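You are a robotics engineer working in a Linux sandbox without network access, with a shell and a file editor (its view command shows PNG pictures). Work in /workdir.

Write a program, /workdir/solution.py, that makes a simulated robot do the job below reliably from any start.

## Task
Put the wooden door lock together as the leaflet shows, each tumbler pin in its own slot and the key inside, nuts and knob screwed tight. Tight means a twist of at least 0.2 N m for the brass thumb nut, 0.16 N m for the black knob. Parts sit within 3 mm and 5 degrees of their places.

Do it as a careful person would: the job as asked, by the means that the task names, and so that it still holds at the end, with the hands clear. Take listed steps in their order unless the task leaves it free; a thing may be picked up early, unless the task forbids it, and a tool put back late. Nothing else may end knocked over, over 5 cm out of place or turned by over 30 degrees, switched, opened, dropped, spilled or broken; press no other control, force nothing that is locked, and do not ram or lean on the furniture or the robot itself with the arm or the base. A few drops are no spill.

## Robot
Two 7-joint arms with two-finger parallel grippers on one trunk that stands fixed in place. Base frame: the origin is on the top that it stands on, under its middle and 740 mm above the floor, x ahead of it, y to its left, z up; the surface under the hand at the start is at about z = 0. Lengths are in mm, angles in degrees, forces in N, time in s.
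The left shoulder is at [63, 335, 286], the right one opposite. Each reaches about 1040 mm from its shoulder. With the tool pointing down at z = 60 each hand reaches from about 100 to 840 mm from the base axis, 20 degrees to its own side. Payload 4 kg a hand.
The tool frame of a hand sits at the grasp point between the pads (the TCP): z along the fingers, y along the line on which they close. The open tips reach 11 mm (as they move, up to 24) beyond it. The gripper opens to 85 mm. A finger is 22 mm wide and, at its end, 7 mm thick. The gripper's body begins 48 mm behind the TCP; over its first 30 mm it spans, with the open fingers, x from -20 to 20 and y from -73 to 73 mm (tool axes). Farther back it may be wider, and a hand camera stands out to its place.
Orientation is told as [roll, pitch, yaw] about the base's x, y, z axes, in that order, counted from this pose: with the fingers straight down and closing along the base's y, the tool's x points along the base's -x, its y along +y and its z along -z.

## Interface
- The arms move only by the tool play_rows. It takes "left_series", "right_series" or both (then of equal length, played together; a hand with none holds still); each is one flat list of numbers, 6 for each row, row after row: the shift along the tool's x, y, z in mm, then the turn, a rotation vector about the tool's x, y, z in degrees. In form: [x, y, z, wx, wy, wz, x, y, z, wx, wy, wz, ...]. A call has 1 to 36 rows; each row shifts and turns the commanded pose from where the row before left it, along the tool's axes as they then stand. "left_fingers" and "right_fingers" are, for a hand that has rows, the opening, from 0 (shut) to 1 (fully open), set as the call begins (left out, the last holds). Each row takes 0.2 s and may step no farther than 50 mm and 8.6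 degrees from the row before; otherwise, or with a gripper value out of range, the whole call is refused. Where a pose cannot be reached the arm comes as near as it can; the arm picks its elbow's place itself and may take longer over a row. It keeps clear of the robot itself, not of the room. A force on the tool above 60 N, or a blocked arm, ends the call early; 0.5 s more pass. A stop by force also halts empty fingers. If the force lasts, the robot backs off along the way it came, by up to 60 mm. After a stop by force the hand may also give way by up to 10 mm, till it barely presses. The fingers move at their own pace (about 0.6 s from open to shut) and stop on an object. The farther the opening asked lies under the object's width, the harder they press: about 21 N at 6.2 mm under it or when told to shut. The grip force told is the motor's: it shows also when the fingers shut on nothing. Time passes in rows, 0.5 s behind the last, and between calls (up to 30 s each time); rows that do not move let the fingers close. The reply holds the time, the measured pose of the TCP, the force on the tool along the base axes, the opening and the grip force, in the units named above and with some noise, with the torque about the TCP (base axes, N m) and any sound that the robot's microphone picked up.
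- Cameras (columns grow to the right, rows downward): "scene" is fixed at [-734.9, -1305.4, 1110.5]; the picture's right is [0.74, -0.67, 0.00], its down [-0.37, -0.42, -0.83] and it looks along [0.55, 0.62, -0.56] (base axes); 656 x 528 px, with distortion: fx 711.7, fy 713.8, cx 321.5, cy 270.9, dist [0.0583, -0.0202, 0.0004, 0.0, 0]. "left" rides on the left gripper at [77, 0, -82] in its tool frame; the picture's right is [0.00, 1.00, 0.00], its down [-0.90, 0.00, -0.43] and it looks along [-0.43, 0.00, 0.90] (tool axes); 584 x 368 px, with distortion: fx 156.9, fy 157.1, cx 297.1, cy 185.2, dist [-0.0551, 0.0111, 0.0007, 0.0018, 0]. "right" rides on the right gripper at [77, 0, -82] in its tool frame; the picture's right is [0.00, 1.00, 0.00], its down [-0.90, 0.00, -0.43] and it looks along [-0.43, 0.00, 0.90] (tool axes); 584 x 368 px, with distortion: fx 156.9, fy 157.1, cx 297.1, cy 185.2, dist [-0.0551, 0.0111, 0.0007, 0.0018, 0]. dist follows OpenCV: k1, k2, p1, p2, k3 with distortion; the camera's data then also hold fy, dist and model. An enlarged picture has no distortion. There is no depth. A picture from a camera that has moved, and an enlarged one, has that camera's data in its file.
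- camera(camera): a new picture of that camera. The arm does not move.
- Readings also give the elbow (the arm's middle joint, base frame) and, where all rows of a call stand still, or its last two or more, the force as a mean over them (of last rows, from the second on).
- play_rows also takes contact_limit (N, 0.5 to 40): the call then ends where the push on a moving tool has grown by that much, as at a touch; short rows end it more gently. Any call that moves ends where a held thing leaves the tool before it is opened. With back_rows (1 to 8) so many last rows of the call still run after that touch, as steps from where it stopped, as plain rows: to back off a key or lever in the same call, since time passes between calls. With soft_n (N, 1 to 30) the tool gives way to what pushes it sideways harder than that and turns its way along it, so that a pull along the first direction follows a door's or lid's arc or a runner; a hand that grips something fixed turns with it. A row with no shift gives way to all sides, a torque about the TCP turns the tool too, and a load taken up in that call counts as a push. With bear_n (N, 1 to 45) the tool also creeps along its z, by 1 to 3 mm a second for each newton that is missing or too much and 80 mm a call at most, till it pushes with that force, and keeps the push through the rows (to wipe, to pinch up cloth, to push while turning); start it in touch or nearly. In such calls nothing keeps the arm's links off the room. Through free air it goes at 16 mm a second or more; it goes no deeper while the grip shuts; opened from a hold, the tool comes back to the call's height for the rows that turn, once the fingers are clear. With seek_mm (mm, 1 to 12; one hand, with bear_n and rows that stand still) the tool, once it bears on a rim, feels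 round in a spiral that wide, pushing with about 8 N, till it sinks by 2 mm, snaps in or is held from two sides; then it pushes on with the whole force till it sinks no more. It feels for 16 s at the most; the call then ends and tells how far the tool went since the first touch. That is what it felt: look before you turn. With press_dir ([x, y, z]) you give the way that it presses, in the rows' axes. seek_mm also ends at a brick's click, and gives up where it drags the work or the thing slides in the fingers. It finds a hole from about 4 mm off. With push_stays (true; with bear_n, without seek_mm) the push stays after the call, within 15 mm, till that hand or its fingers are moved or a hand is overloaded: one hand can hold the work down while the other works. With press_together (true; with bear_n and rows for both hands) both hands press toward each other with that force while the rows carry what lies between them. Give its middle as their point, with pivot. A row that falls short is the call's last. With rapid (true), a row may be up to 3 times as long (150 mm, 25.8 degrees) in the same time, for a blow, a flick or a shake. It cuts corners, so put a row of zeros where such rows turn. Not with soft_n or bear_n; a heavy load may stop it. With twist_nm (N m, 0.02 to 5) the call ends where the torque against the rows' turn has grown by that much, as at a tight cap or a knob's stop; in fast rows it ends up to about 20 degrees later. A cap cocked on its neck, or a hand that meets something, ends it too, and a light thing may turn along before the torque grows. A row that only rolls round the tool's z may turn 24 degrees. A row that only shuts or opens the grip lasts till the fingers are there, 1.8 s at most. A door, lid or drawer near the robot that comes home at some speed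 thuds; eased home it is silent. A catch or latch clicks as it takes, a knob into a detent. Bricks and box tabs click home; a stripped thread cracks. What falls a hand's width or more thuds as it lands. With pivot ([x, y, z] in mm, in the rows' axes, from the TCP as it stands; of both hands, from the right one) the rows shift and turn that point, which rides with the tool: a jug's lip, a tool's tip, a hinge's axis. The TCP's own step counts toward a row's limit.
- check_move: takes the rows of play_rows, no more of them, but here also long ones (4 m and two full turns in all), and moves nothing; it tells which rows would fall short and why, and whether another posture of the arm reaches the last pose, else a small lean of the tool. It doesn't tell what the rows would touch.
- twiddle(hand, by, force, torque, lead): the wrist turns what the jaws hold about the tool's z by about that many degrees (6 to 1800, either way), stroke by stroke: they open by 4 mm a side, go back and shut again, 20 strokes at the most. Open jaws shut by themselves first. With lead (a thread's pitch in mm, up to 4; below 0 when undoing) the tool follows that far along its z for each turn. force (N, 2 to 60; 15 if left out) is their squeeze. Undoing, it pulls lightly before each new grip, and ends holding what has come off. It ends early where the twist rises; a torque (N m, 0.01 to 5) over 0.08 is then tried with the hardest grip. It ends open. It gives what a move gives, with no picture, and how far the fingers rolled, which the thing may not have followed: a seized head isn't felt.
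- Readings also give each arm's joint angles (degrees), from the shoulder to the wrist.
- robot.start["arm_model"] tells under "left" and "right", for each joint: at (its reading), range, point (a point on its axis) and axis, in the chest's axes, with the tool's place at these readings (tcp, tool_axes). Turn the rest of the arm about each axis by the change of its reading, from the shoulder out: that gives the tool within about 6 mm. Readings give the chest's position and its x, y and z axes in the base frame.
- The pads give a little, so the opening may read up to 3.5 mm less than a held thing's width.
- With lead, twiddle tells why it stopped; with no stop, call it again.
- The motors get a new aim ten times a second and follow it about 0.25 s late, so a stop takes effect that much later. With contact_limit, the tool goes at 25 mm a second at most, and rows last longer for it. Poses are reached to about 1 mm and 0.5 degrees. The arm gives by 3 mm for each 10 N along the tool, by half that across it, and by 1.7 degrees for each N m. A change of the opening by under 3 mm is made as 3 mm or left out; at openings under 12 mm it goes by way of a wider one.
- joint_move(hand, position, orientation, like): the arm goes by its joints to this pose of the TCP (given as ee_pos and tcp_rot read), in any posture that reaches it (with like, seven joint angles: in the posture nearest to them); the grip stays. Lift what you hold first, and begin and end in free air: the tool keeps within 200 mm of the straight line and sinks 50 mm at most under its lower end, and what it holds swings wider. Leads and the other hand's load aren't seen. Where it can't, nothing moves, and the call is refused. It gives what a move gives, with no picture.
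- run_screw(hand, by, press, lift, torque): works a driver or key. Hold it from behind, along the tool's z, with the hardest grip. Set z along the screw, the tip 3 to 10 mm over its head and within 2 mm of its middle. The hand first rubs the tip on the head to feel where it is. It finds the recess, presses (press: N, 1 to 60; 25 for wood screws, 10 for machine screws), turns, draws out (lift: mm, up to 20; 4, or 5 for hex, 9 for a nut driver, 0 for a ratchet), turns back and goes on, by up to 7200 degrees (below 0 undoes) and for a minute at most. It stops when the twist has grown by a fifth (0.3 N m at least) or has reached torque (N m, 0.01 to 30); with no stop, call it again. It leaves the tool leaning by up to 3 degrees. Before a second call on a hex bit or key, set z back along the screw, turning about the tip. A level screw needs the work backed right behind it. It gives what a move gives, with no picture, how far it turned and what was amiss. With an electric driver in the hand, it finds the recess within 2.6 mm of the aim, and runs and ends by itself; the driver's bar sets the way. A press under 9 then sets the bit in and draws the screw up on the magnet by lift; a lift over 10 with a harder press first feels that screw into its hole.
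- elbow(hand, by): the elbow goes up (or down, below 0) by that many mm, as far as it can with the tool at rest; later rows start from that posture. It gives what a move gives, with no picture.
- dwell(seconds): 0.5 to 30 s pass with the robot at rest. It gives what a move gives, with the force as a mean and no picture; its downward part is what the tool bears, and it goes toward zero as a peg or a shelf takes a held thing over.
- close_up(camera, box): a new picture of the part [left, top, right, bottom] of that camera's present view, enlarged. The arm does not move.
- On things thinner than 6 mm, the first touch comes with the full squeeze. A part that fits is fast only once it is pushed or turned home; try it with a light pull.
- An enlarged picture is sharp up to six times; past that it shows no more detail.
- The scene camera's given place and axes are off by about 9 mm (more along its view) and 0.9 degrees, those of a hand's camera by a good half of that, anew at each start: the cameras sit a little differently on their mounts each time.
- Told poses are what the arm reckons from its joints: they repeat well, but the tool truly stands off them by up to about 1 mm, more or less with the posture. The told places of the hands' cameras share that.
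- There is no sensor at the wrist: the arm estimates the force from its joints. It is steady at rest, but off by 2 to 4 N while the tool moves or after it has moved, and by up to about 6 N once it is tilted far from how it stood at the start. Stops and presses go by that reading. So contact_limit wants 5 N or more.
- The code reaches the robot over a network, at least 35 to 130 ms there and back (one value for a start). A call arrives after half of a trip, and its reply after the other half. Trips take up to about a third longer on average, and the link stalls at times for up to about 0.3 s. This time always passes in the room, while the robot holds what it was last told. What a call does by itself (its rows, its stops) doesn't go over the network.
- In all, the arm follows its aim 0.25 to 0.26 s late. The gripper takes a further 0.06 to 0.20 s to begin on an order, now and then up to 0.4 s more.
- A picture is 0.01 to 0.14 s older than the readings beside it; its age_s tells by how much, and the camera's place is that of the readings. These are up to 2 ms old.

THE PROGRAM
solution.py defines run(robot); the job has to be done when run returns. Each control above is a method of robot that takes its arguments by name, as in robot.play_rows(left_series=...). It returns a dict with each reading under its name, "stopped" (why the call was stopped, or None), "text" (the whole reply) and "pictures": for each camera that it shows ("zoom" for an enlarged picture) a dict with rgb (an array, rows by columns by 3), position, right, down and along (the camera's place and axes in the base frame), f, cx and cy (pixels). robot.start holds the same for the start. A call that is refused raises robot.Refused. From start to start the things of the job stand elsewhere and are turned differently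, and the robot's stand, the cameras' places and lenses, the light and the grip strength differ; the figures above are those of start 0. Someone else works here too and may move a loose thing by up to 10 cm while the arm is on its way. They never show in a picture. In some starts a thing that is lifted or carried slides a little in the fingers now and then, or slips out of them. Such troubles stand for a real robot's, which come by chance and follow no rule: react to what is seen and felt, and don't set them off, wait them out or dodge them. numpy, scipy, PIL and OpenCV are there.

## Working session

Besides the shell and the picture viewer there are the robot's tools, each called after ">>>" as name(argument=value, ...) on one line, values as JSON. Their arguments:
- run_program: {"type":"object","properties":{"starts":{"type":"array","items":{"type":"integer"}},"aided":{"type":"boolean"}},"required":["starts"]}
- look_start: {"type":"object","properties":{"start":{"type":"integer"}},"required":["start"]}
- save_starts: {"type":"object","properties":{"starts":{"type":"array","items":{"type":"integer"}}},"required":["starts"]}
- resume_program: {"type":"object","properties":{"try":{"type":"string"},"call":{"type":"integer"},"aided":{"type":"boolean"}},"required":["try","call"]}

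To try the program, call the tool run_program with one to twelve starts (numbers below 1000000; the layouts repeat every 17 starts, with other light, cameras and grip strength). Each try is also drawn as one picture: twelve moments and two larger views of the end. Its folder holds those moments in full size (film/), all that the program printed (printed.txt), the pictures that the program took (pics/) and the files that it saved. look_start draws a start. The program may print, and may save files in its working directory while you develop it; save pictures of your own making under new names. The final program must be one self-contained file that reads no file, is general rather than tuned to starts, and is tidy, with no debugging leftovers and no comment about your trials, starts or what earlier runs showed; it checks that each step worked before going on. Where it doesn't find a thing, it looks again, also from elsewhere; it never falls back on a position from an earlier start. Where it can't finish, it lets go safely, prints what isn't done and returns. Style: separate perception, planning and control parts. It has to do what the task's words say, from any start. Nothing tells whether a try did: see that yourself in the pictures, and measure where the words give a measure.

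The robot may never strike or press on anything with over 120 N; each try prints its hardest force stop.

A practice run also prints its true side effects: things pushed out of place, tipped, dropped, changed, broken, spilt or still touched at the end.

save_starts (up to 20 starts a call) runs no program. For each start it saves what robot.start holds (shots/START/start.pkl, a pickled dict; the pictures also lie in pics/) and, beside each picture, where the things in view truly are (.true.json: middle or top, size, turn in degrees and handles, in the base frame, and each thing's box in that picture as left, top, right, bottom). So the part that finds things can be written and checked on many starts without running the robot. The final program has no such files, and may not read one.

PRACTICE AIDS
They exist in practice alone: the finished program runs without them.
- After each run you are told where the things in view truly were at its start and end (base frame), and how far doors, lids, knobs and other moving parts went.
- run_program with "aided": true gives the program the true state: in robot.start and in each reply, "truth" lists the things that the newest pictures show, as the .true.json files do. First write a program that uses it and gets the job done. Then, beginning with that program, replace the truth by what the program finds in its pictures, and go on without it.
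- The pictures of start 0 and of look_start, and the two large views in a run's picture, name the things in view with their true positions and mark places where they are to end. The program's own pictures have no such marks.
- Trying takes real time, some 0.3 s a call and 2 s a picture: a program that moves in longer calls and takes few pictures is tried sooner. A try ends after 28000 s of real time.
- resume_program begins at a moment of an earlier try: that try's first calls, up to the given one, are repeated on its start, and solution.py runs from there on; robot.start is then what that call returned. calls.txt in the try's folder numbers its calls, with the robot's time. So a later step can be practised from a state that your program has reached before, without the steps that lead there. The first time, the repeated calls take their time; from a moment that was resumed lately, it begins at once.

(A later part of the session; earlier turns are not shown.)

View /workdir/pics/leaf4.png

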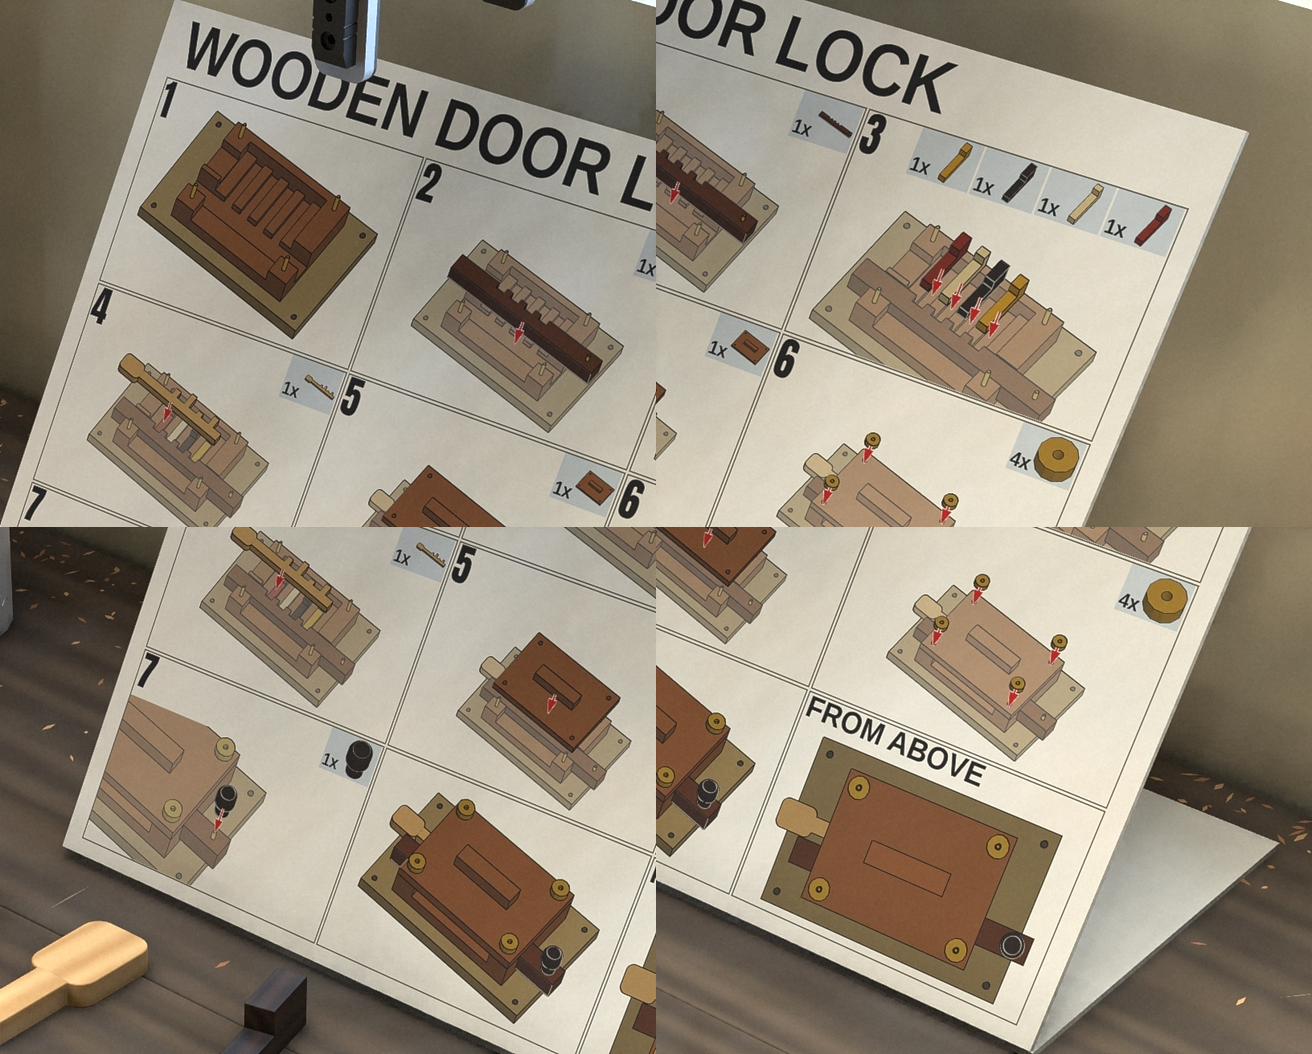

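View /workdir/runs/003_start1/film.png

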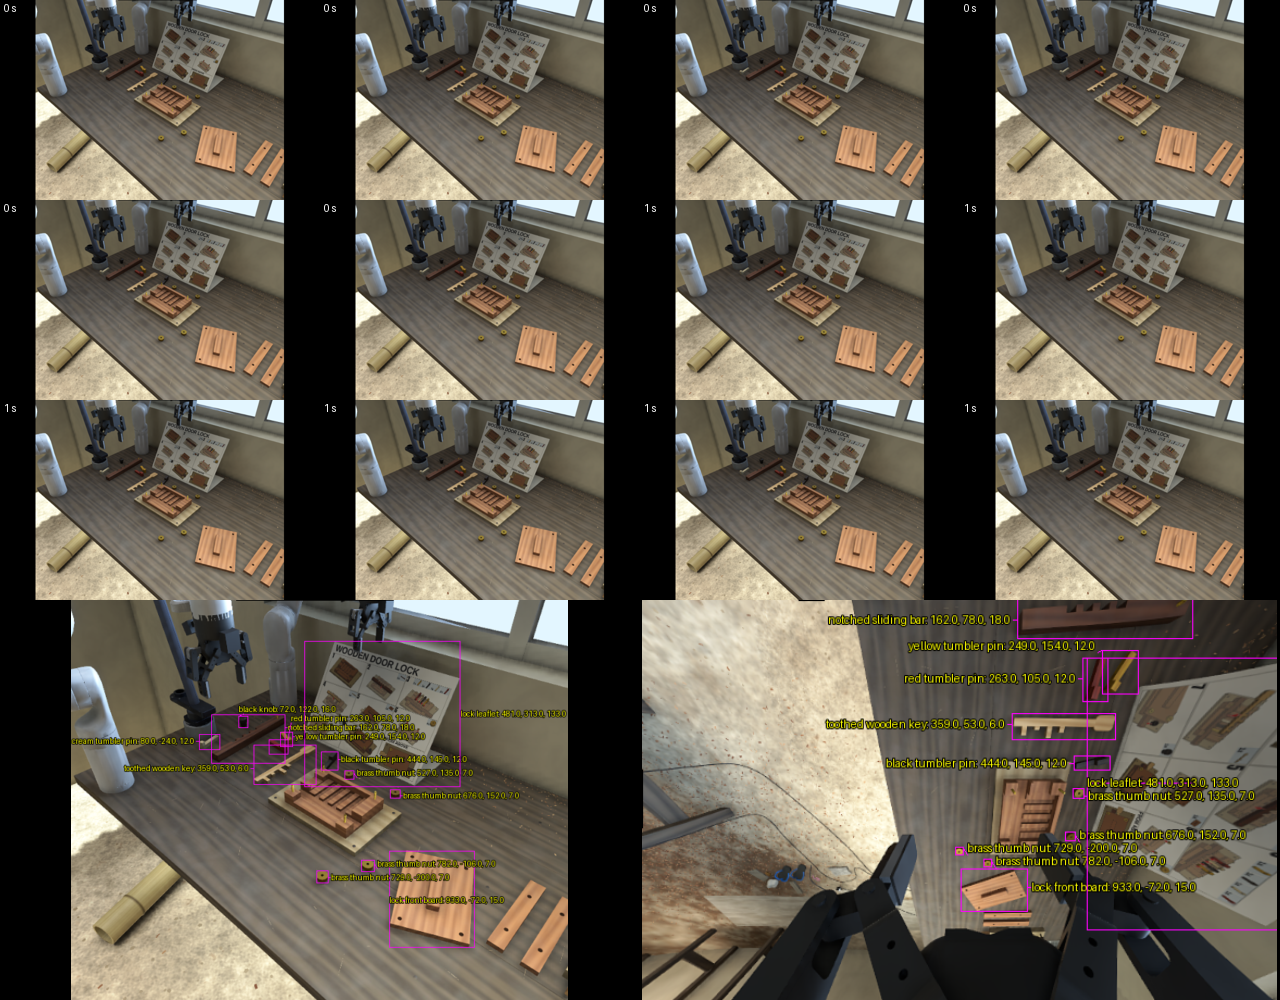

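View /workdir/runs/003_start1/lock.png

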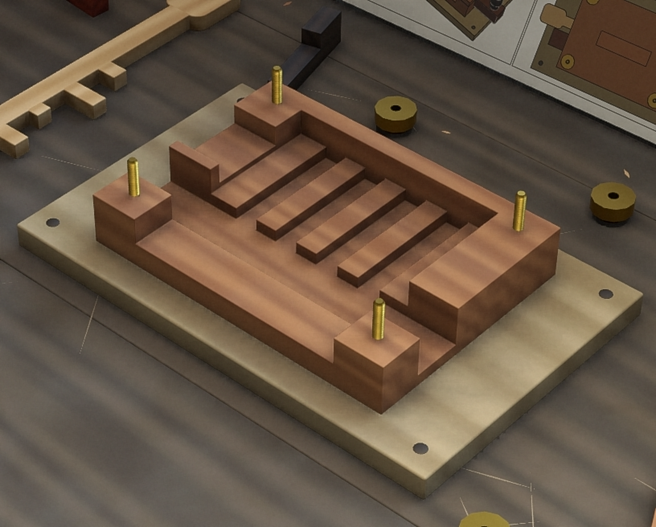

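```bash
cd /workdir; python3 -c "
from PIL import Image
for c in ['right']:
    ims=[Image.open(f'shots/{s}/pics/000_{c}.png') for s in [0,2,3,7,9,10,1,4,15]]
    w,h=ims[0].size
    M=Image.new('RGB',(w*3,h*3))
    for i,im in enumerate(ims): M.paste(im,((i%3)*w,(i//3)*h))
    M.save(f'pics/m.png')
import pickle
for s in range(17):
    d=pickle.load(open(f'shots/{s}/start.pkl','rb'))
    for c in ['left','right','scene']:
        p=d['pictures'][c]; print(s,c,p['rgb'].shape,p['f'],p.get('fy'),p['cx'],p['cy'],p.get('dist'),p['position']-(d[c+'_ee_pos'] if c!='scene' else 0),p['along'])
"
```

```text
0 left (368, 584, 3) 156.9 157.1 297.1 185.2 [-0.0551  0.0111  0.0007  0.0018  0.    ] [-76.5   0.8  81.9] [ 0.4294 -0.     -0.9031]
0 right (368, 584, 3) 156.9 157.1 297.1 185.2 [-0.0551  0.0111  0.0007  0.0018  0.    ] [-76.7   0.5  81.4] [ 4.316e-01  7.000e-04 -9.021e-01]
0 scene (528, 656, 3) 711.7 713.8 321.5 270.9 [ 0.0583 -0.0202  0.0004  0.      0.    ] [ -734.9 -1305.4  1110.5] [ 0.5527  0.6168 -0.5604]
1 left (368, 584, 3) 156.9 157.1 297.1 185.2 [-0.0551  0.0111  0.0007  0.0018  0.    ] [-77.5  -1.   82.2] [ 0.432   0.0014 -0.9019]
1 right (368, 584, 3) 156.9 157.1 297.1 185.2 [-0.0551  0.0111  0.0007  0.0018  0.    ] [-77.3  -0.7  81.6] [ 0.4314  0.0023 -0.9022]
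1 scene (528, 656, 3) 577.7 579.5 321.5 270.9 [ 0.0583 -0.0202  0.0004  0.      0.    ] [1162.7 -681.2  753.2] [-0.5259  0.5646 -0.6361]
2 left (368, 584, 3) 156.9 157.1 297.1 185.2 [-0.0551  0.0111  0.0007  0.0018  0.    ] [-75.9   0.7  82.2] [ 0.4286  0.001  -0.9035]
2 right (368, 584, 3) 156.9 157.1 297.1 185.2 [-0.0551  0.0111  0.0007  0.0018  0.    ] [-76.3   0.2  81.2] [ 4.317e-01  7.000e-04 -9.020e-01]
2 scene (528, 656, 3) 572.4 574.2 321.5 270.9 [ 0.0583 -0.0202  0.0004  0.      0.    ] [ 92.1 686.9 782.2] [ 0.2774 -0.6654 -0.693 ]
3 left (368, 584, 3) 156.9 157.1 297.1 185.2 [-0.0551  0.0111  0.0007  0.0018  0.    ] [-77.8   0.9  82. ] [ 4.310e-01 -9.000e-04 -9.024e-01]
3 right (368, 584, 3) 156.9 157.1 297.1 185.2 [-0.0551  0.0111  0.0007  0.0018  0.    ] [-77.3   0.3  81.5] [ 0.4308  0.0016 -0.9024]
3 scene (528, 656, 3) 711.7 713.8 321.5 270.9 [ 0.0583 -0.0202  0.0004  0.      0.    ] [-18.9 954.9 874.7] [ 0.2993 -0.7254 -0.6198]
4 left (368, 584, 3) 156.9 157.1 297.1 185.2 [-0.0551  0.0111  0.0007  0.0018  0.    ] [-77.6  -0.5  81.9] [ 0.43    0.0012 -0.9028]
4 right (368, 584, 3) 156.9 157.1 297.1 185.2 [-0.0551  0.0111  0.0007  0.0018  0.    ] [-77.6  -0.1  81.2] [ 0.4306  0.0011 -0.9025]
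4 scene (528, 656, 3) 512.3 513.9 321.5 270.9 [ 0.0583 -0.0202  0.0004  0.      0.    ] [1035.  -490.   809.9] [-0.4975  0.4586 -0.7363]
5 left (368, 584, 3) 156.9 157.1 297.1 185.2 [-0.0551  0.0111  0.0007  0.0018  0.    ] [-78.   -0.5  82.1] [ 0.4301  0.0019 -0.9027]
5 right (368, 584, 3) 156.9 157.1 297.1 185.2 [-0.0551  0.0111  0.0007  0.0018  0.    ] [-77.7  -0.1  81.2] [ 4.295e-01  5.000e-04 -9.031e-01]
5 scene (528, 656, 3) 519.6 521.2 321.5 270.9 [ 0.0583 -0.0202  0.0004  0.      0.    ] [1384.1 -371.3  684.8] [-0.7386  0.2743 -0.6159]
6 left (368, 584, 3) 156.9 157.1 297.1 185.2 [-0.0551  0.0111  0.0007  0.0018  0.    ] [-76.8  -0.8  81.7] [ 4.314e-01 -5.000e-04 -9.022e-01]
6 right (368, 584, 3) 156.9 157.1 297.1 185.2 [-0.0551  0.0111  0.0007  0.0018  0.    ] [-76.8  -0.8  81.3] [ 4.323e-01  5.000e-04 -9.018e-01]
6 scene (528, 656, 3) 486.3 487.8 321.5 270.9 [ 0.0583 -0.0202  0.0004  0.      0.    ] [1281.9 -340.3  725.8] [-0.6697  0.2938 -0.6821]
7 left (368, 584, 3) 156.9 157.1 297.1 185.2 [-0.0551  0.0111  0.0007  0.0018  0.    ] [-75.9  -0.6  81.9] [ 0.4319 -0.0011 -0.9019]
7 right (368, 584, 3) 156.9 157.1 297.1 185.2 [-0.0551  0.0111  0.0007  0.0018  0.    ] [-76.   -0.4  81.5] [ 4.300e-01 -3.000e-04 -9.028e-01]
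7 scene (528, 656, 3) 534.1 535.7 321.5 270.9 [ 0.0583 -0.0202  0.0004  0.      0.    ] [  84.9 -274.7 1158.8] [ 0.1585  0.0904 -0.9832]
8 left (368, 584, 3) 156.9 157.1 297.1 185.2 [-0.0551  0.0111  0.0007  0.0018  0.    ] [-77.4  -1.2  82. ] [ 0.4274  0.0014 -0.904 ]
8 right (368, 584, 3) 156.9 157.1 297.1 185.2 [-0.0551  0.0111  0.0007  0.0018  0.    ] [-77.   -0.3  81.6] [ 0.4276  0.     -0.9039]
8 scene (528, 656, 3) 544.6 546.3 321.5 270.9 [ 0.0583 -0.0202  0.0004  0.      0.    ] [1118.4 -476.5  871.7] [-0.498   0.4176 -0.7601]
9 left (368, 584, 3) 156.9 157.1 297.1 185.2 [-0.0551  0.0111  0.0007  0.0018  0.    ] [-77.7  -0.9  82.1] [ 4.321e-01  6.000e-04 -9.019e-01]
9 right (368, 584, 3) 156.9 157.1 297.1 185.2 [-0.0551  0.0111  0.0007  0.0018  0.    ] [-77.5  -0.3  81.3] [ 4.326e-01  1.000e-04 -9.016e-01]
9 scene (528, 656, 3) 711.7 713.8 321.5 270.9 [ 0.0583 -0.0202  0.0004  0.      0.    ] [-388.6  736.3  989. ] [ 0.5403 -0.5338 -0.6505]
10 left (368, 584, 3) 156.9 157.1 297.1 185.2 [-0.0551  0.0111  0.0007  0.0018  0.    ] [-77.3  -0.8  81.9] [ 0.4325 -0.003  -0.9016]
10 right (368, 584, 3) 156.9 157.1 297.1 185.2 [-0.0551  0.0111  0.0007  0.0018  0.    ] [-77.4  -0.8  81.1] [ 0.4315 -0.0018 -0.9021]
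10 scene (528, 656, 3) 672.3 674.3 321.5 270.9 [ 0.0583 -0.0202  0.0004  0.      0.    ] [  -29.3 -1056.9  1063.5] [ 0.2324  0.6651 -0.7097]
11 left (368, 584, 3) 156.9 157.1 297.1 185.2 [-0.0551  0.0111  0.0007  0.0018  0.    ] [-75.5  -0.3  81.8] [ 4.302e-01 -5.000e-04 -9.027e-01]
11 right (368, 584, 3) 156.9 157.1 297.1 185.2 [-0.0551  0.0111  0.0007  0.0018  0.    ] [-76.5  -0.7  81.4] [ 4.325e-01  7.000e-04 -9.017e-01]
11 scene (528, 656, 3) 711.7 713.8 321.5 270.9 [ 0.0583 -0.0202  0.0004  0.      0.    ] [ -289.4 -1063.5  1144.3] [ 0.3389  0.5843 -0.7374]
12 left (368, 584, 3) 156.9 157.1 297.1 185.2 [-0.0551  0.0111  0.0007  0.0018  0.    ] [-77.7  -0.1  82.1] [ 0.4291 -0.002  -0.9033]
12 right (368, 584, 3) 156.9 157.1 297.1 185.2 [-0.0551  0.0111  0.0007  0.0018  0.    ] [-77.5  -0.4  81.3] [ 0.4314  0.0016 -0.9022]
12 scene (528, 656, 3) 562.7 564.4 321.5 270.9 [ 0.0583 -0.0202  0.0004  0.      0.    ] [-345.4 -656.2  756. ] [ 0.5324  0.5545 -0.6396]
13 left (368, 584, 3) 156.9 157.1 297.1 185.2 [-0.0551  0.0111  0.0007  0.0018  0.    ] [-76.4   0.8  81.9] [ 0.4311  0.0018 -0.9023]
13 right (368, 584, 3) 156.9 157.1 297.1 185.2 [-0.0551  0.0111  0.0007  0.0018  0.    ] [-76.5   0.5  81.4] [ 0.4316  0.     -0.9021]
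13 scene (528, 656, 3) 628.8 630.7 321.5 270.9 [ 0.0583 -0.0202  0.0004  0.      0.    ] [-191.3 -645.4  916.6] [ 0.4676  0.4824 -0.7407]
14 left (368, 584, 3) 156.9 157.1 297.1 185.2 [-0.0551  0.0111  0.0007  0.0018  0.    ] [-77.4  -0.6  82. ] [ 0.4301 -0.0016 -0.9028]
14 right (368, 584, 3) 156.9 157.1 297.1 185.2 [-0.0551  0.0111  0.0007  0.0018  0.    ] [-77.3  -0.5  81.5] [ 0.431  -0.0024 -0.9024]
14 scene (528, 656, 3) 547.2 548.9 321.5 270.9 [ 0.0583 -0.0202  0.0004  0.      0.    ] [ -22.9  -19.5 1138.1] [ 0.3124 -0.1029 -0.9443]
15 left (368, 584, 3) 156.9 157.1 297.1 185.2 [-0.0551  0.0111  0.0007  0.0018  0.    ] [-76.8   1.   82. ] [ 0.429   0.0014 -0.9034]
15 right (368, 584, 3) 156.9 157.1 297.1 185.2 [-0.0551  0.0111  0.0007  0.0018  0.    ] [-77.    0.5  81.2] [ 4.302e-01  4.000e-04 -9.027e-01]
15 scene (528, 656, 3) 711.7 713.8 321.5 270.9 [ 0.0583 -0.0202  0.0004  0.      0.    ] [-133.2 1521.1  849.6] [ 0.301  -0.7918 -0.5315]
16 left (368, 584, 3) 156.9 157.1 297.1 185.2 [-0.0551  0.0111  0.0007  0.0018  0.    ] [-76.7  -0.7  82. ] [ 4.315e-01 -6.000e-04 -9.022e-01]
16 right (368, 584, 3) 156.9 157.1 297.1 185.2 [-0.0551  0.0111  0.0007  0.0018  0.    ] [-76.9  -0.4  81.3] [ 0.4317  0.0012 -0.902 ]
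16 scene (528, 656, 3) 711.7 713.8 321.5 270.9 [ 0.0583 -0.0202  0.0004  0.      0.    ] [ -324.2 -1116.8   897.6] [ 0.3883  0.7162 -0.5799]
```

View /workdir/pics/m.png

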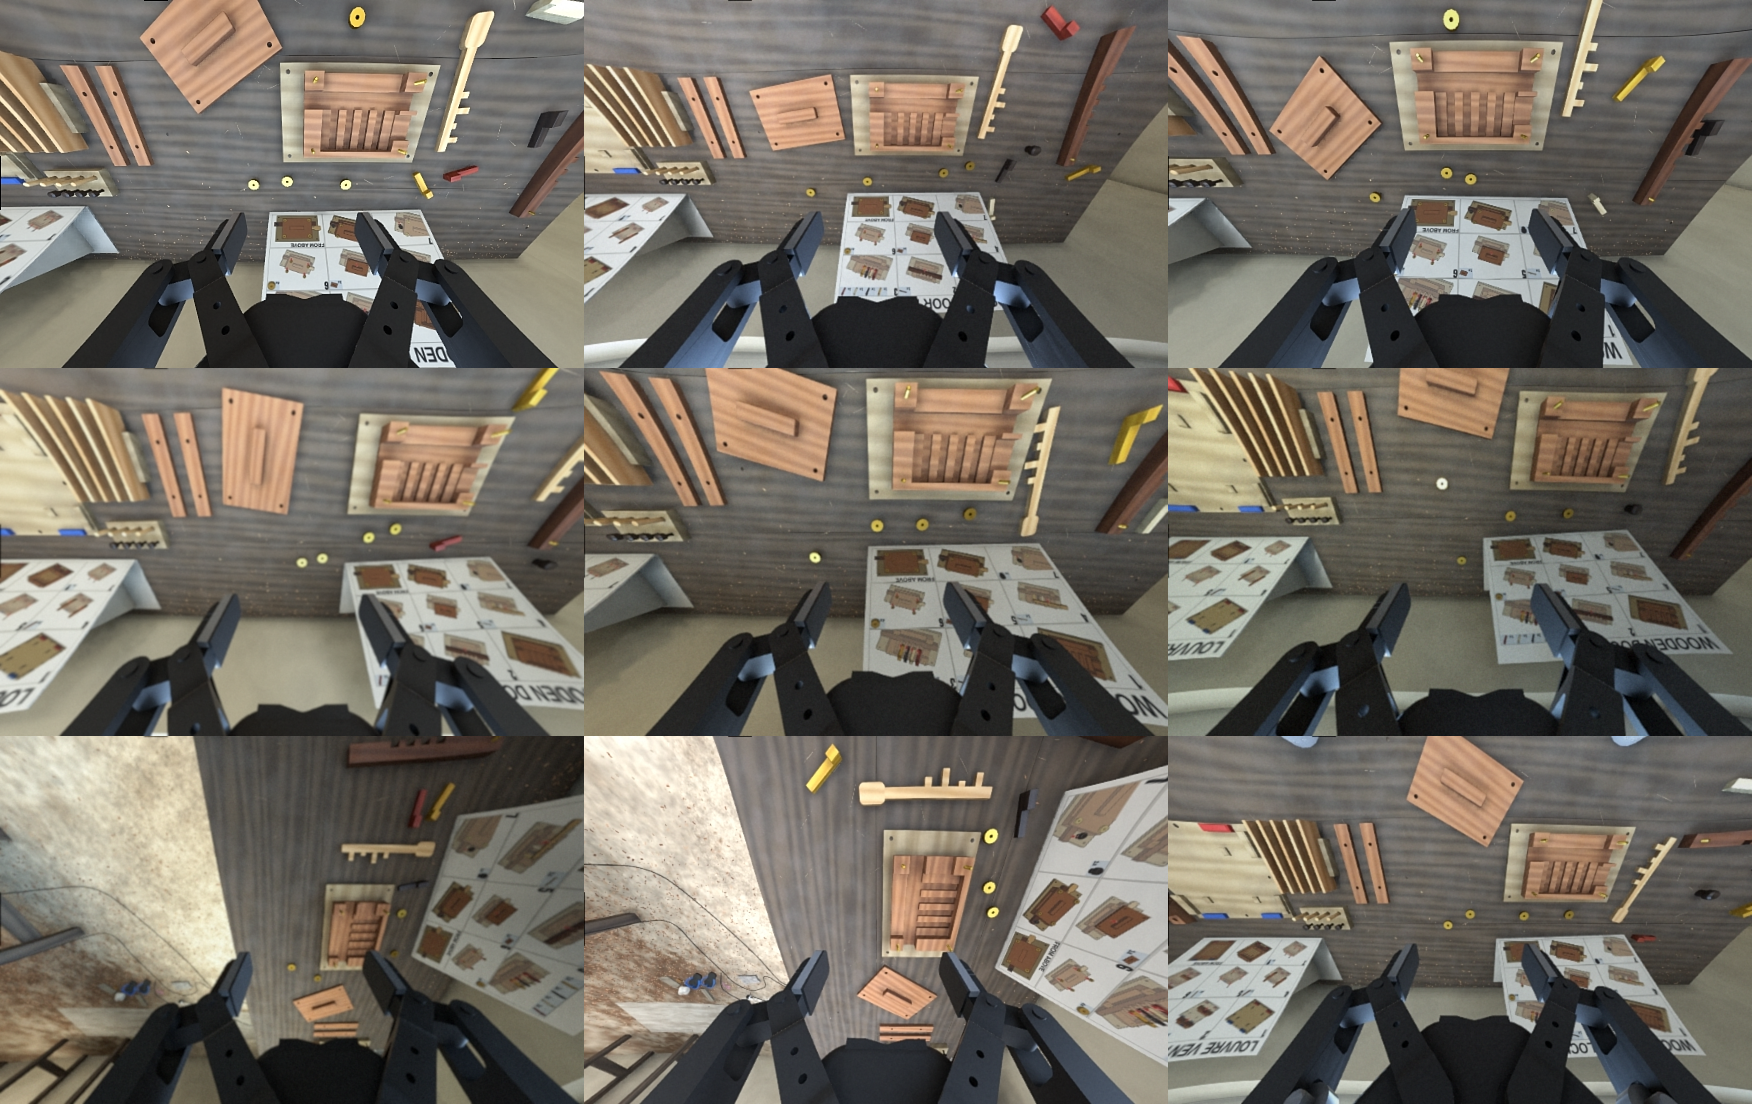

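```bash
mkdir -p /workdir/dev; cd /workdir; cat > dev/base.py <<'E'
import numpy as np, pickle, time
from scipy.spatial.transform import Rotation as Rot
R0=np.diag([-1.,1,-1])
def rpy2R(r): return Rot.from_euler('xyz',r,degrees=True).as_matrix()@R0
def R2rpy(R): return Rot.from_matrix(R@R0).as_euler('xyz',degrees=True)
class Dev:
    def __init__(s,robot):
        s.r=robot; s.last=dict(robot.start); s.n=0
    def call(s,name,**k):
        t=time.time()
        r=getattr(s.r,name)(**k)
        s.dt=time.time()-t
        s.last.update({a:b for a,b in r.items() if a!='pictures'})
        return r
    def pose(s,h): return np.array(s.last[h+'_ee_pos'],float),rpy2R(s.last[h+'_tcp_rot'])
    def rows(s,p0,Ra,p,R,step=45,turn=8):
        rv=Rot.from_matrix(Ra.T@R).as_rotvec(degrees=True)
        n=int(max(1,np.ceil(np.linalg.norm(p-p0)/step),np.ceil(np.linalg.norm(rv)/turn)))
        out=[];Rc=Ra
        for i in range(n):
            out.append(list(Rc.T@(p-p0)/n)+list(rv/n))
            Rc=Rc@Rot.from_rotvec(rv/n,degrees=True).as_matrix()
        return out
    def move(s,h,p,rpy,step=45,turn=8,still=2,**k):
        p0,Ra=s.pose(h)
        R=rpy2R(rpy) if np.ndim(rpy)==1 else rpy
        rows=s.rows(p0,Ra,np.array(p,float),R,step,turn)+[[0]*6]*still
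        while rows:
            r=s.call('play_rows',**{h+'_series':[float(v) for row in rows[:36] for v in row]},**k)
            rows=rows[36:]
            if r['stopped']: print('STOP',r['stopped']);break
        return r
    def save(s,name,pic,h):
        d=dict(pic); d['hand']=h
        if h!='scene': d['tcp']=s.pose(h); d['joints']=s.last[h+'_joint angles']; d['width']=s.last[h+'_grip_width']
        d['truth']=s.last.get('truth')
        pickle.dump(d,open(name+'.pkl','wb'))
        return d
    def pic(s,h,name):
        r=s.call('camera',camera=h); return s.save(name,r['pictures'][h],h)
    def zoom(s,h,box,name):
        r=s.call('close_up',camera=h,box=[int(round(b)) for b in box]); return s.save(name,r['pictures']['zoom'],h)
    def zoom_at(s,h,P,z,name):
        p,R=s.pose(h)
        c=p+R@np.array([77,0,-82.]); A=np.array([[0,1,0],[-.903,0,-.43],[-.43,0,.903]])@R.T
        v=A@(np.array(P)-c); x,y=v[:2]/v[2]; r2=x*x+y*y; k=1-.0551*r2+.0111*r2*r2
        u,w=297+157*x*k,185+157*y*k
        return s.zoom(h,[max(0,u-292/z),max(0,w-184/z),min(584,u+292/z),min(368,w+184/z)],name)
E
cat > solution.py <<'E'
import sys,os; sys.path.insert(0,'/workdir/dev')
from base import *
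def run(robot):
    print(os.getcwd())
    d=Dev(robot)
    r=d.move('left',[400,300,380],[0,0,0]); print(d.dt, list(r.keys()), list(r.get('pictures',{}).keys()));print(r['text'])
    L=np.array([345,-235,25.])
    i=0
    for yaw,h,off in [(0,170,0),(-90,170,0),(90,170,0),(170,170,0),(0,120,-140),(-90,120,-140),(90,120,-140),(170,120,-60)]:
        R=rpy2R([0,0,yaw]); f=-R[:,0]
        p=L+f*(77+off); p[2]=h
        if yaw==170 and i==3:
            pass
        if yaw==0 and i==4: d.move('right',[380,-235,170],[0,0,80])
        if yaw==90: d.move('right',[380,-235,170],[0,0,0])
        r=d.move('right',p,[0,0,yaw]); print(d.dt,p,r['right_ee_pos'],r['right_tcp_rot'],r['right_joint angles'],r['right_wrist_force'],r['time_s'])
        d.pic('right',f'v{i}_full'); print(d.dt)
        d.zoom_at('right',L,2.2,f'v{i}_z');print(d.dt)
        i+=1
E
```

```text
(no output)
```

>>> run_program(starts=[0])

```text
start 0: the program ran to its end; ended at 33 s after 28 calls; force stops 0; side effects: none; picture: runs/004_start0/film.png
truly, at the start (base frame, mm): notched sliding bar middle [447.0, 275.0, 18.0], turned 3.0 degrees; red tumbler pin middle [469.0, 53.0, 12.0], turned -162.0 degrees; cream tumbler pin middle [180.0, 76.0, 12.0], turned 168.0 degrees; black tumbler pin middle [366.0, 193.0, 12.0], turned 105.0 degrees; yellow tumbler pin middle [500.0, -41.0, 12.0], turned -51.0 degrees; toothed wooden key middle [295.0, -24.0, 6.0], turned 4.0 degrees; lock front board middle [216.0, -513.0, 15.0], turned -59.0 degrees; brass thumb nut middle [489.0, -383.0, 7.0], turned -28.0 degrees; brass thumb nut middle [498.0, -466.0, 7.0], turned -67.0 degrees; brass thumb nut middle [498.0, -239.0, 7.0], turned -20.0 degrees; brass thumb nut middle [185.0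, -256.0, 7.0], turned 135.0 degrees; black knob middle [207.0, 239.0, 16.0], turned 56.0 degrees; lock leaflet middle [678.0, -223.0, 133.0], turned -89.0 degrees
truly, at the end (base frame, mm): notched sliding bar middle [447.0, 275.0, 18.0], turned 3.0 degrees; red tumbler pin middle [469.0, 53.0, 12.0], turned -162.0 degrees; cream tumbler pin middle [180.0, 76.0, 12.0], turned 168.0 degrees; black tumbler pin middle [366.0, 193.0, 12.0], turned 105.0 degrees; yellow tumbler pin middle [500.0, -41.0, 12.0], turned -51.0 degrees; toothed wooden key middle [295.0, -24.0, 6.0], turned 4.0 degrees; lock front board middle [216.0, -513.0, 15.0], turned -59.0 degrees; brass thumb nut middle [489.0, -383.0, 7.0], turned -28.0 degrees; brass thumb nut middle [498.0, -466.0, 7.0], turned -67.0 degrees; brass thumb nut middle [498.0, -239.0, 7.0], turned -20.0 degrees; brass thumb nut middle [185.0, -256.0, 7.0], turned 135.0 degrees; black knob middle [207.0, 239.0, 16.0], turned 56.0 degrees; lock leaflet middle [678.0, -223.0, 133.0], turned -89.0 degrees
ight_joint angles', 'right_elbow', "left joints allow a turn about the tool's z of", 'chest position', 'chest axes', 'pictures'] []
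time_s: 2.4
left_ee_pos: [399.2, 299.7, 380.3]
left_tcp_rot: [-0.1, 0.0, 0.0]
left_wrist_force: [-0.1, 0.2, -0.6]
left_mean force: [-0.37, 0.61, -0.53]
left_ft_torque: [-0.01, -0.06, 0.03]
left_grip_width: 85.2
left_gripper_force: 0.1
left_joint angles: [3.5, 3.7, -1.4, 89.2, 0.0, 87.1, 175.1]
left_elbow: [87.1, 334.1, 706.0]
right_ee_pos: [411.8, -355.3, 275.3]
right_tcp_rot: [0.1, -0.2, -0.1]
right_wrist_force: [-0.3, -0.2, -0.2]
right_mean force: [-0.23, -0.23, -0.24]
right_ft_torque: [0.04, -0.02, 0.0]
right_grip_width: 85.2
right_gripper_force: 0.0
right_joint angles: [115.3, -42.2, 78.6, 105.3, 41.4, 86.0, 136.0]
right_elbow: [188.1, -577.1, 602.0]
left joints allow a turn about the tool's z of: [0.0, -350.0]
chest position: [-0.0, 0.0, 285.6]
chest axes: [[1.0, 0.0, 0.0], [0.0, 1.0, 0.0], [0.0, 0.0, 1.0]]
0.8818221092224121 [ 422. -235.  170.] [421.3, -235.3, 169.8] [0.1, -0.2, -0.1] [141.3, -45.3, 96.3, 113.8, 49.3, 69.1, 115.2] [-0.4, 0.0, 0.1] 4.1
0.8881371021270752
0.4845387935638428
1.6907398700714111 [ 345. -312.  170.] [346.1, -311.7, 170.3] [-0.4, 0.1, -89.8] [122.1, -20.1, 107.5, 127.4, 25.3, 49.5, 59.4] [0.0, 0.9, 0.1] 7.6
0.8578388690948486
0.4402949810028076
1.645918607711792 [ 345. -158.  170.] [345.3, -158.9, 169.3] [0.1, -0.1, 90.0] [155.2, -58.5, 78.5, 120.4, 57.2, 83.1, 173.1] [-0.1, 0.2, -0.8] 14.4
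0.8208329677581787
0.4112558364868164
0.8355681896209717 [ 269.16980302 -221.62909032  170.        ] [315.5, -180.6, 169.6] [-0.1, 0.2, 119.1] [168.1, -84.6, 50.3, 126.0, 59.7, 117.5, 175.5] [-0.5, -0.5, 0.0] 16.1
0.6062421798706055
0.4320986270904541
1.436410903930664 [ 282. -235.  120.] [281.7, -235.5, 120.5] [0.0, -0.2, 0.1] [143.8, -57.8, 77.4, 139.9, 59.8, 73.3, 77.3] [-0.2, -0.8, -0.4] 21.1
0.7352030277252197
0.368060827255249
1.5891046524047852 [ 345. -172.  120.] [345.5, -171.7, 119.4] [0.0, 0.0, -90.0] [155.3, -43.0, 102.7, 125.8, 52.8, 56.6, 6.0] [-0.3, 0.0, -0.2] 24.6
0.5180747509002686
0.4974210262298584
1.7867021560668945 [ 345. -298.  120.] [344.6, -297.0, 119.8] [0.0, -0.1, 90.1] [138.0, -81.6, 63.8, 132.3, 65.6, 102.9, 174.9] [-1.0, 0.2, 0.6] 31.4
0.899691104888916
0.4360044002532959
0.5990259647369385 [ 328.2582682  -232.04798098  120.        ] [342.1, -288.4, 119.9] [0.0, 0.1, 100.3] [146.8, -91.6, 53.2, 132.4, 64.4, 117.6, 175.3] [0.1, -0.7, 0.2] 32.6
0.4791717529296875
0.4871823787689209
```

```bash
cd /workdir; head -c 1500 runs/004_start0/printed.txt | head -3; cat > dev/mont.py <<'E'
import sys,pickle
from PIL import Image
out,cols,scale=sys.argv[1],int(sys.argv[2]),float(sys.argv[3])
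ims=[]
for f in sys.argv[4:]:
    im=Image.fromarray(pickle.load(open(f,'rb'))['rgb']) if f.endswith('pkl') else Image.open(f).convert('RGB')
    ims.append(im.resize((int(im.width*scale),int(im.height*scale)),Image.LANCZOS) if scale!=1 else im)
w=max(i.width for i in ims);h=max(i.height for i in ims)
M=Image.new('RGB',(w*cols,h*((len(ims)+cols-1)//cols)))
for i,im in enumerate(ims): M.paste(im,((i%cols)*w,(i//cols)*h))
M.save(out)
E
python3 dev/mont.py pics/m.png 3 1 runs/004_start0/v?_z.pkl
```

```text
/workdir/runs/004_start0
1.4488062858581543 ['stopped', 'text', 'time_s', 'left_ee_pos', 'left_tcp_rot', 'left_wrist_force', 'left_mean force', 'left_ft_torque', 'left_grip_width', 'left_gripper_force', 'left_joint angles', 'left_elbow', 'right_ee_pos', 'right_tcp_rot', 'right_wrist_force', 'right_mean force', 'right_ft_torque', 'right_grip_width', 'right_gripper_force', 'right_joint angles', 'right_elbow', "left joints allow a turn about the tool's z of", 'chest position', 'chest axes', 'pictures'] []
time_s: 2.4
```

View /workdir/pics/m.png

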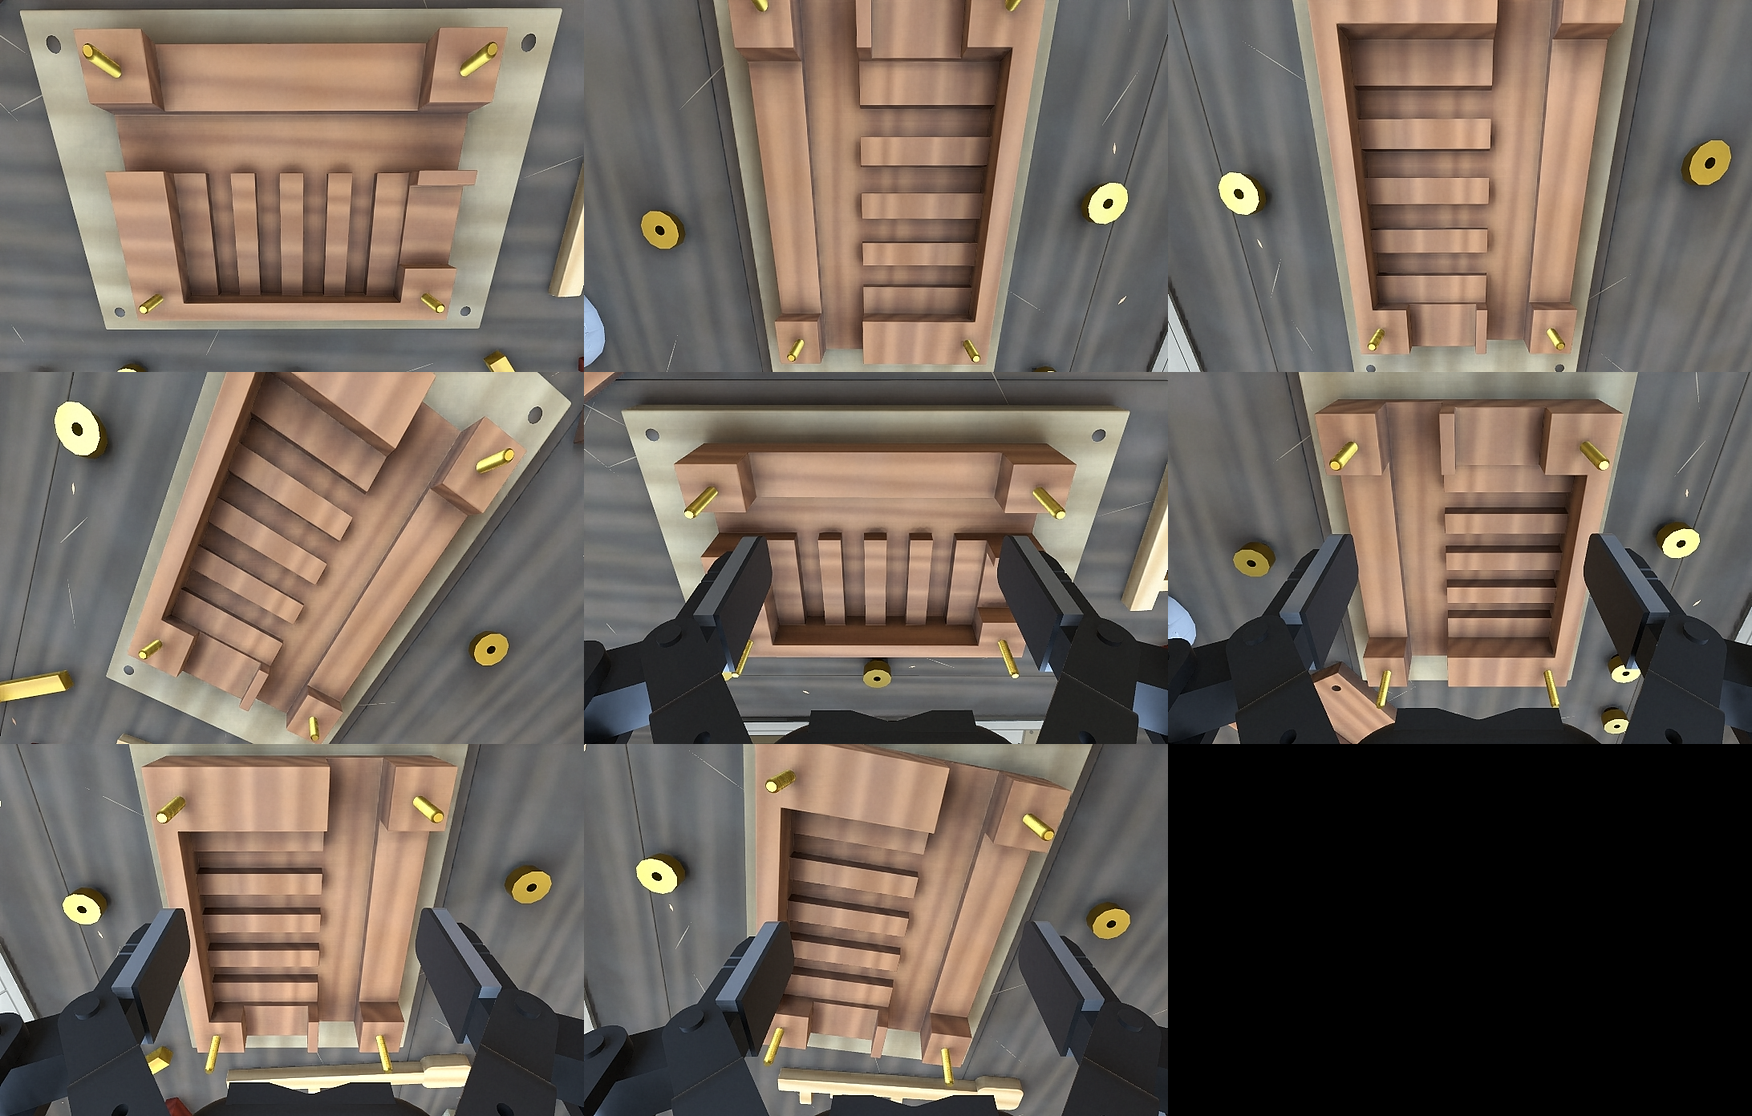

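```bash
cd /workdir; cat > dev/tri.py <<'E'
import sys,pickle,numpy as np
sys.path.insert(0,'/workdir/dev')
from base import *
from scipy.optimize import least_squares
V={i:pickle.load(open(f'runs/004_start0/v{i}_z.pkl','rb')) for i in range(8)}
for i,v in V.items():
    p,R=v['tcp']; A=np.array([v['right'],v['down'],v['along']])
    print(i,v['rgb'].shape,v['f'],v['cx'],v['cy'],(R.T@(v['position']-p)).round(2),(A@R).round(4).tolist())
off={i:np.array([(i%3)*584,(i//3)*372]) for i in range(8)}
# studs: A(x-,y-) B(x-,y+) C(x+,y-) D(x+,y+)
obs={'A':{0:(88,51),4:(690,513),5:(1381,704),6:(438,816),1:(792,357),3:(508,454+0)},
'B':{0:(493,49),4:(1059,514),5:(1335,466),6:(387,1067),2:(1559,346)},
'C':{0:(143,310),4:(737,675),5:(1556,704),6:(162,818),1:(976,358)},
'D':{0:(440,309),4:(1015,674),5:(1604,466),6:(210,1068),2:(1372,346)},
'pA':{0:(19,10),4:(622,411),3:(571,403)},'pB':{0:(562,9),4:(1130,412)},'pD':{0:(478,329),3:(107,676)},
'postA':{0:(75,30),4:(675,463),6:(457,767)},'postB':{0:(506,27),4:(1076,463),5:(1315,413)},
'postAi':{0:(154,103),6:(388,830)},
'blockC':{0:(183,302),6:(178,831),1:(979,321)},
'blockCb':{0:(163,172),6:(328,831),1:(864,321)},
'blockCo':{0:(107,172),6:(329,766),1:(865,364)},
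'postDi':{0:(404,268),5:(1546,476),6:(243,1024)},
'rib':{0:(280,173),4:(864,540),6:(320,917)},
'railA':{0:(159,44),4:(751,452)},
'wallk':{0:(476,170),5:(1440,412)},
}
names=list(obs)
def proj(v,P,m):
    p,R=v['tcp']; A=np.array([v['right'],v['down'],v['along']]); c=v['position']+R@m[:3]
    q=Rot.from_rotvec(m[3:]/100).as_matrix()@A@(P-c)
    return np.array([v['cx'],v['cy']])+v['f']*q[:2]/q[2]
def res(x):
    m=x[:6];r=[]
    for k,n in enumerate(names):
        for i,uv in obs[n].items(): r+=list(proj(V[i],x[6+3*k:9+3*k],m)-(np.array(uv)-off[i]))
    return np.array(r+list(m/np.array([5,5,5,1,1,1])))
s=least_squares(res,np.r_[np.zeros(6),np.tile([345,-235,30],len(names))],loss='soft_l1')
print(s.x[:6].round(2)); P=s.x[6:].reshape(-1,3); print(np.abs(s.fun).round(0))
c=P[:4].mean(0); u=(P[0]+P[2]-P[1]-P[3]); u[2]=0;u/=np.linalg.norm(u); v=np.array([-u[1],u[0],0]); print(c,u)
for n,p in zip(names,P): print(n,round((p-c)@u,1),round((p-c)@v,1),round(p[2],1))
E
python3 dev/tri.py
```

```text
0 (372, 584, 3) 321.4 294.5 348.9 [ 76.52   0.61 -81.47] [[0.0005, 1.0, 0.0001], [-0.9036, 0.0005, -0.4283], [-0.4283, 0.0001, 0.9036]]
1 (372, 584, 3) 321.4 294.5 348.9 [ 77.24   0.4  -81.47] [[-0.0008, 1.0, 0.0007], [-0.9027, -0.0004, -0.4303], [-0.4304, -0.001, 0.9027]]
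2 (372, 584, 3) 321.4 294.5 348.9 [ 7.656e+01 -6.000e-02 -8.183e+01] [[-0.0001, 1.0, -0.002], [-0.9026, -0.0009, -0.4306], [-0.4306, 0.0016, 0.9026]]
3 (372, 584, 3) 323.5 293.1 323.3 [ 76.81  -0.69 -81.63] [[0.0004, 1.0, -0.0021], [-0.9021, -0.0007, -0.4315], [-0.4315, 0.0021, 0.9022]]
4 (372, 584, 3) 326.7 292.9 107.5 [ 76.42   0.13 -81.37] [[0.0008, 1.0, -0.0003], [-0.9034, 0.0004, -0.4288], [-0.4289, 0.0006, 0.9034]]
5 (372, 584, 3) 326.7 295.3 105.2 [ 77.3   0.2 -81.5] [[0.0007, 1.0, 0.0015], [-0.9031, 0.0012, -0.4294], [-0.4294, -0.0011, 0.9032]]
6 (372, 584, 3) 326.7 295.3 107.6 [ 7.646e+01 -7.000e-02 -8.143e+01] [[-0.0007, 1.0, -0.0017], [-0.9024, -0.0015, -0.4309], [-0.4309, 0.0011, 0.9024]]
7 (372, 584, 3) 325.7 314.8 121.0 [ 76.32  -0.28 -81.27] [[0.0003, 1.0, -0.0016], [-0.9026, -0.0003, -0.4304], [-0.4304, 0.0016, 0.9027]]
[ 1.15 -3.25  0.7   0.07 -0.07 -0.17]
[0. 0. 1. 0. 0. 1. 1. 1. 1. 1. 1. 1. 1. 0. 1. 0. 1. 0. 1. 1. 2. 0. 1. 0.
 0. 1. 0. 1. 0. 0. 0. 0. 0. 0. 1. 0. 0. 0. 1. 1. 0. 0. 0. 0. 0. 0. 0. 1.
 1. 0. 1. 0. 0. 0. 0. 0. 0. 1. 1. 0. 0. 0. 1. 0. 0. 1. 1. 0. 0. 0. 1. 0.
 1. 1. 0. 0. 5. 1. 0. 0. 1. 0. 1. 0. 1. 0. 0. 0. 1. 1. 3. 0. 1. 0. 1. 1.
 0. 0. 1. 1. 1. 2. 1. 0. 1. 0. 0. 0. 0. 0. 0. 1. 0. 0. 0. 0.]
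[ 345.5261613  -239.15234554   67.13849302] [ 9.76852297e-04 -9.99999523e-01  0.00000000e+00]
A 88.5 -59.3 66.5
B -88.3 -59.3 67.2
C 87.9 59.3 67.5
D -88.1 59.3 67.3
pA 149.3 -94.7 9.5
pB -150.1 -94.1 9.8
pD -135.5 86.5 32.1
postA 104.5 -75.0 42.4
postB -105.4 -75.4 42.2
postAi 71.8 -46.1 42.0
blockC 72.2 62.6 43.5
blockCb 72.1 -14.2 43.8
blockCo 104.9 -14.0 42.4
postDi -72.6 39.8 45.6
rib 6.9 -14.3 27.9
railA 70.6 -74.9 25.3
wallk -105.6 -14.6 40.7
```

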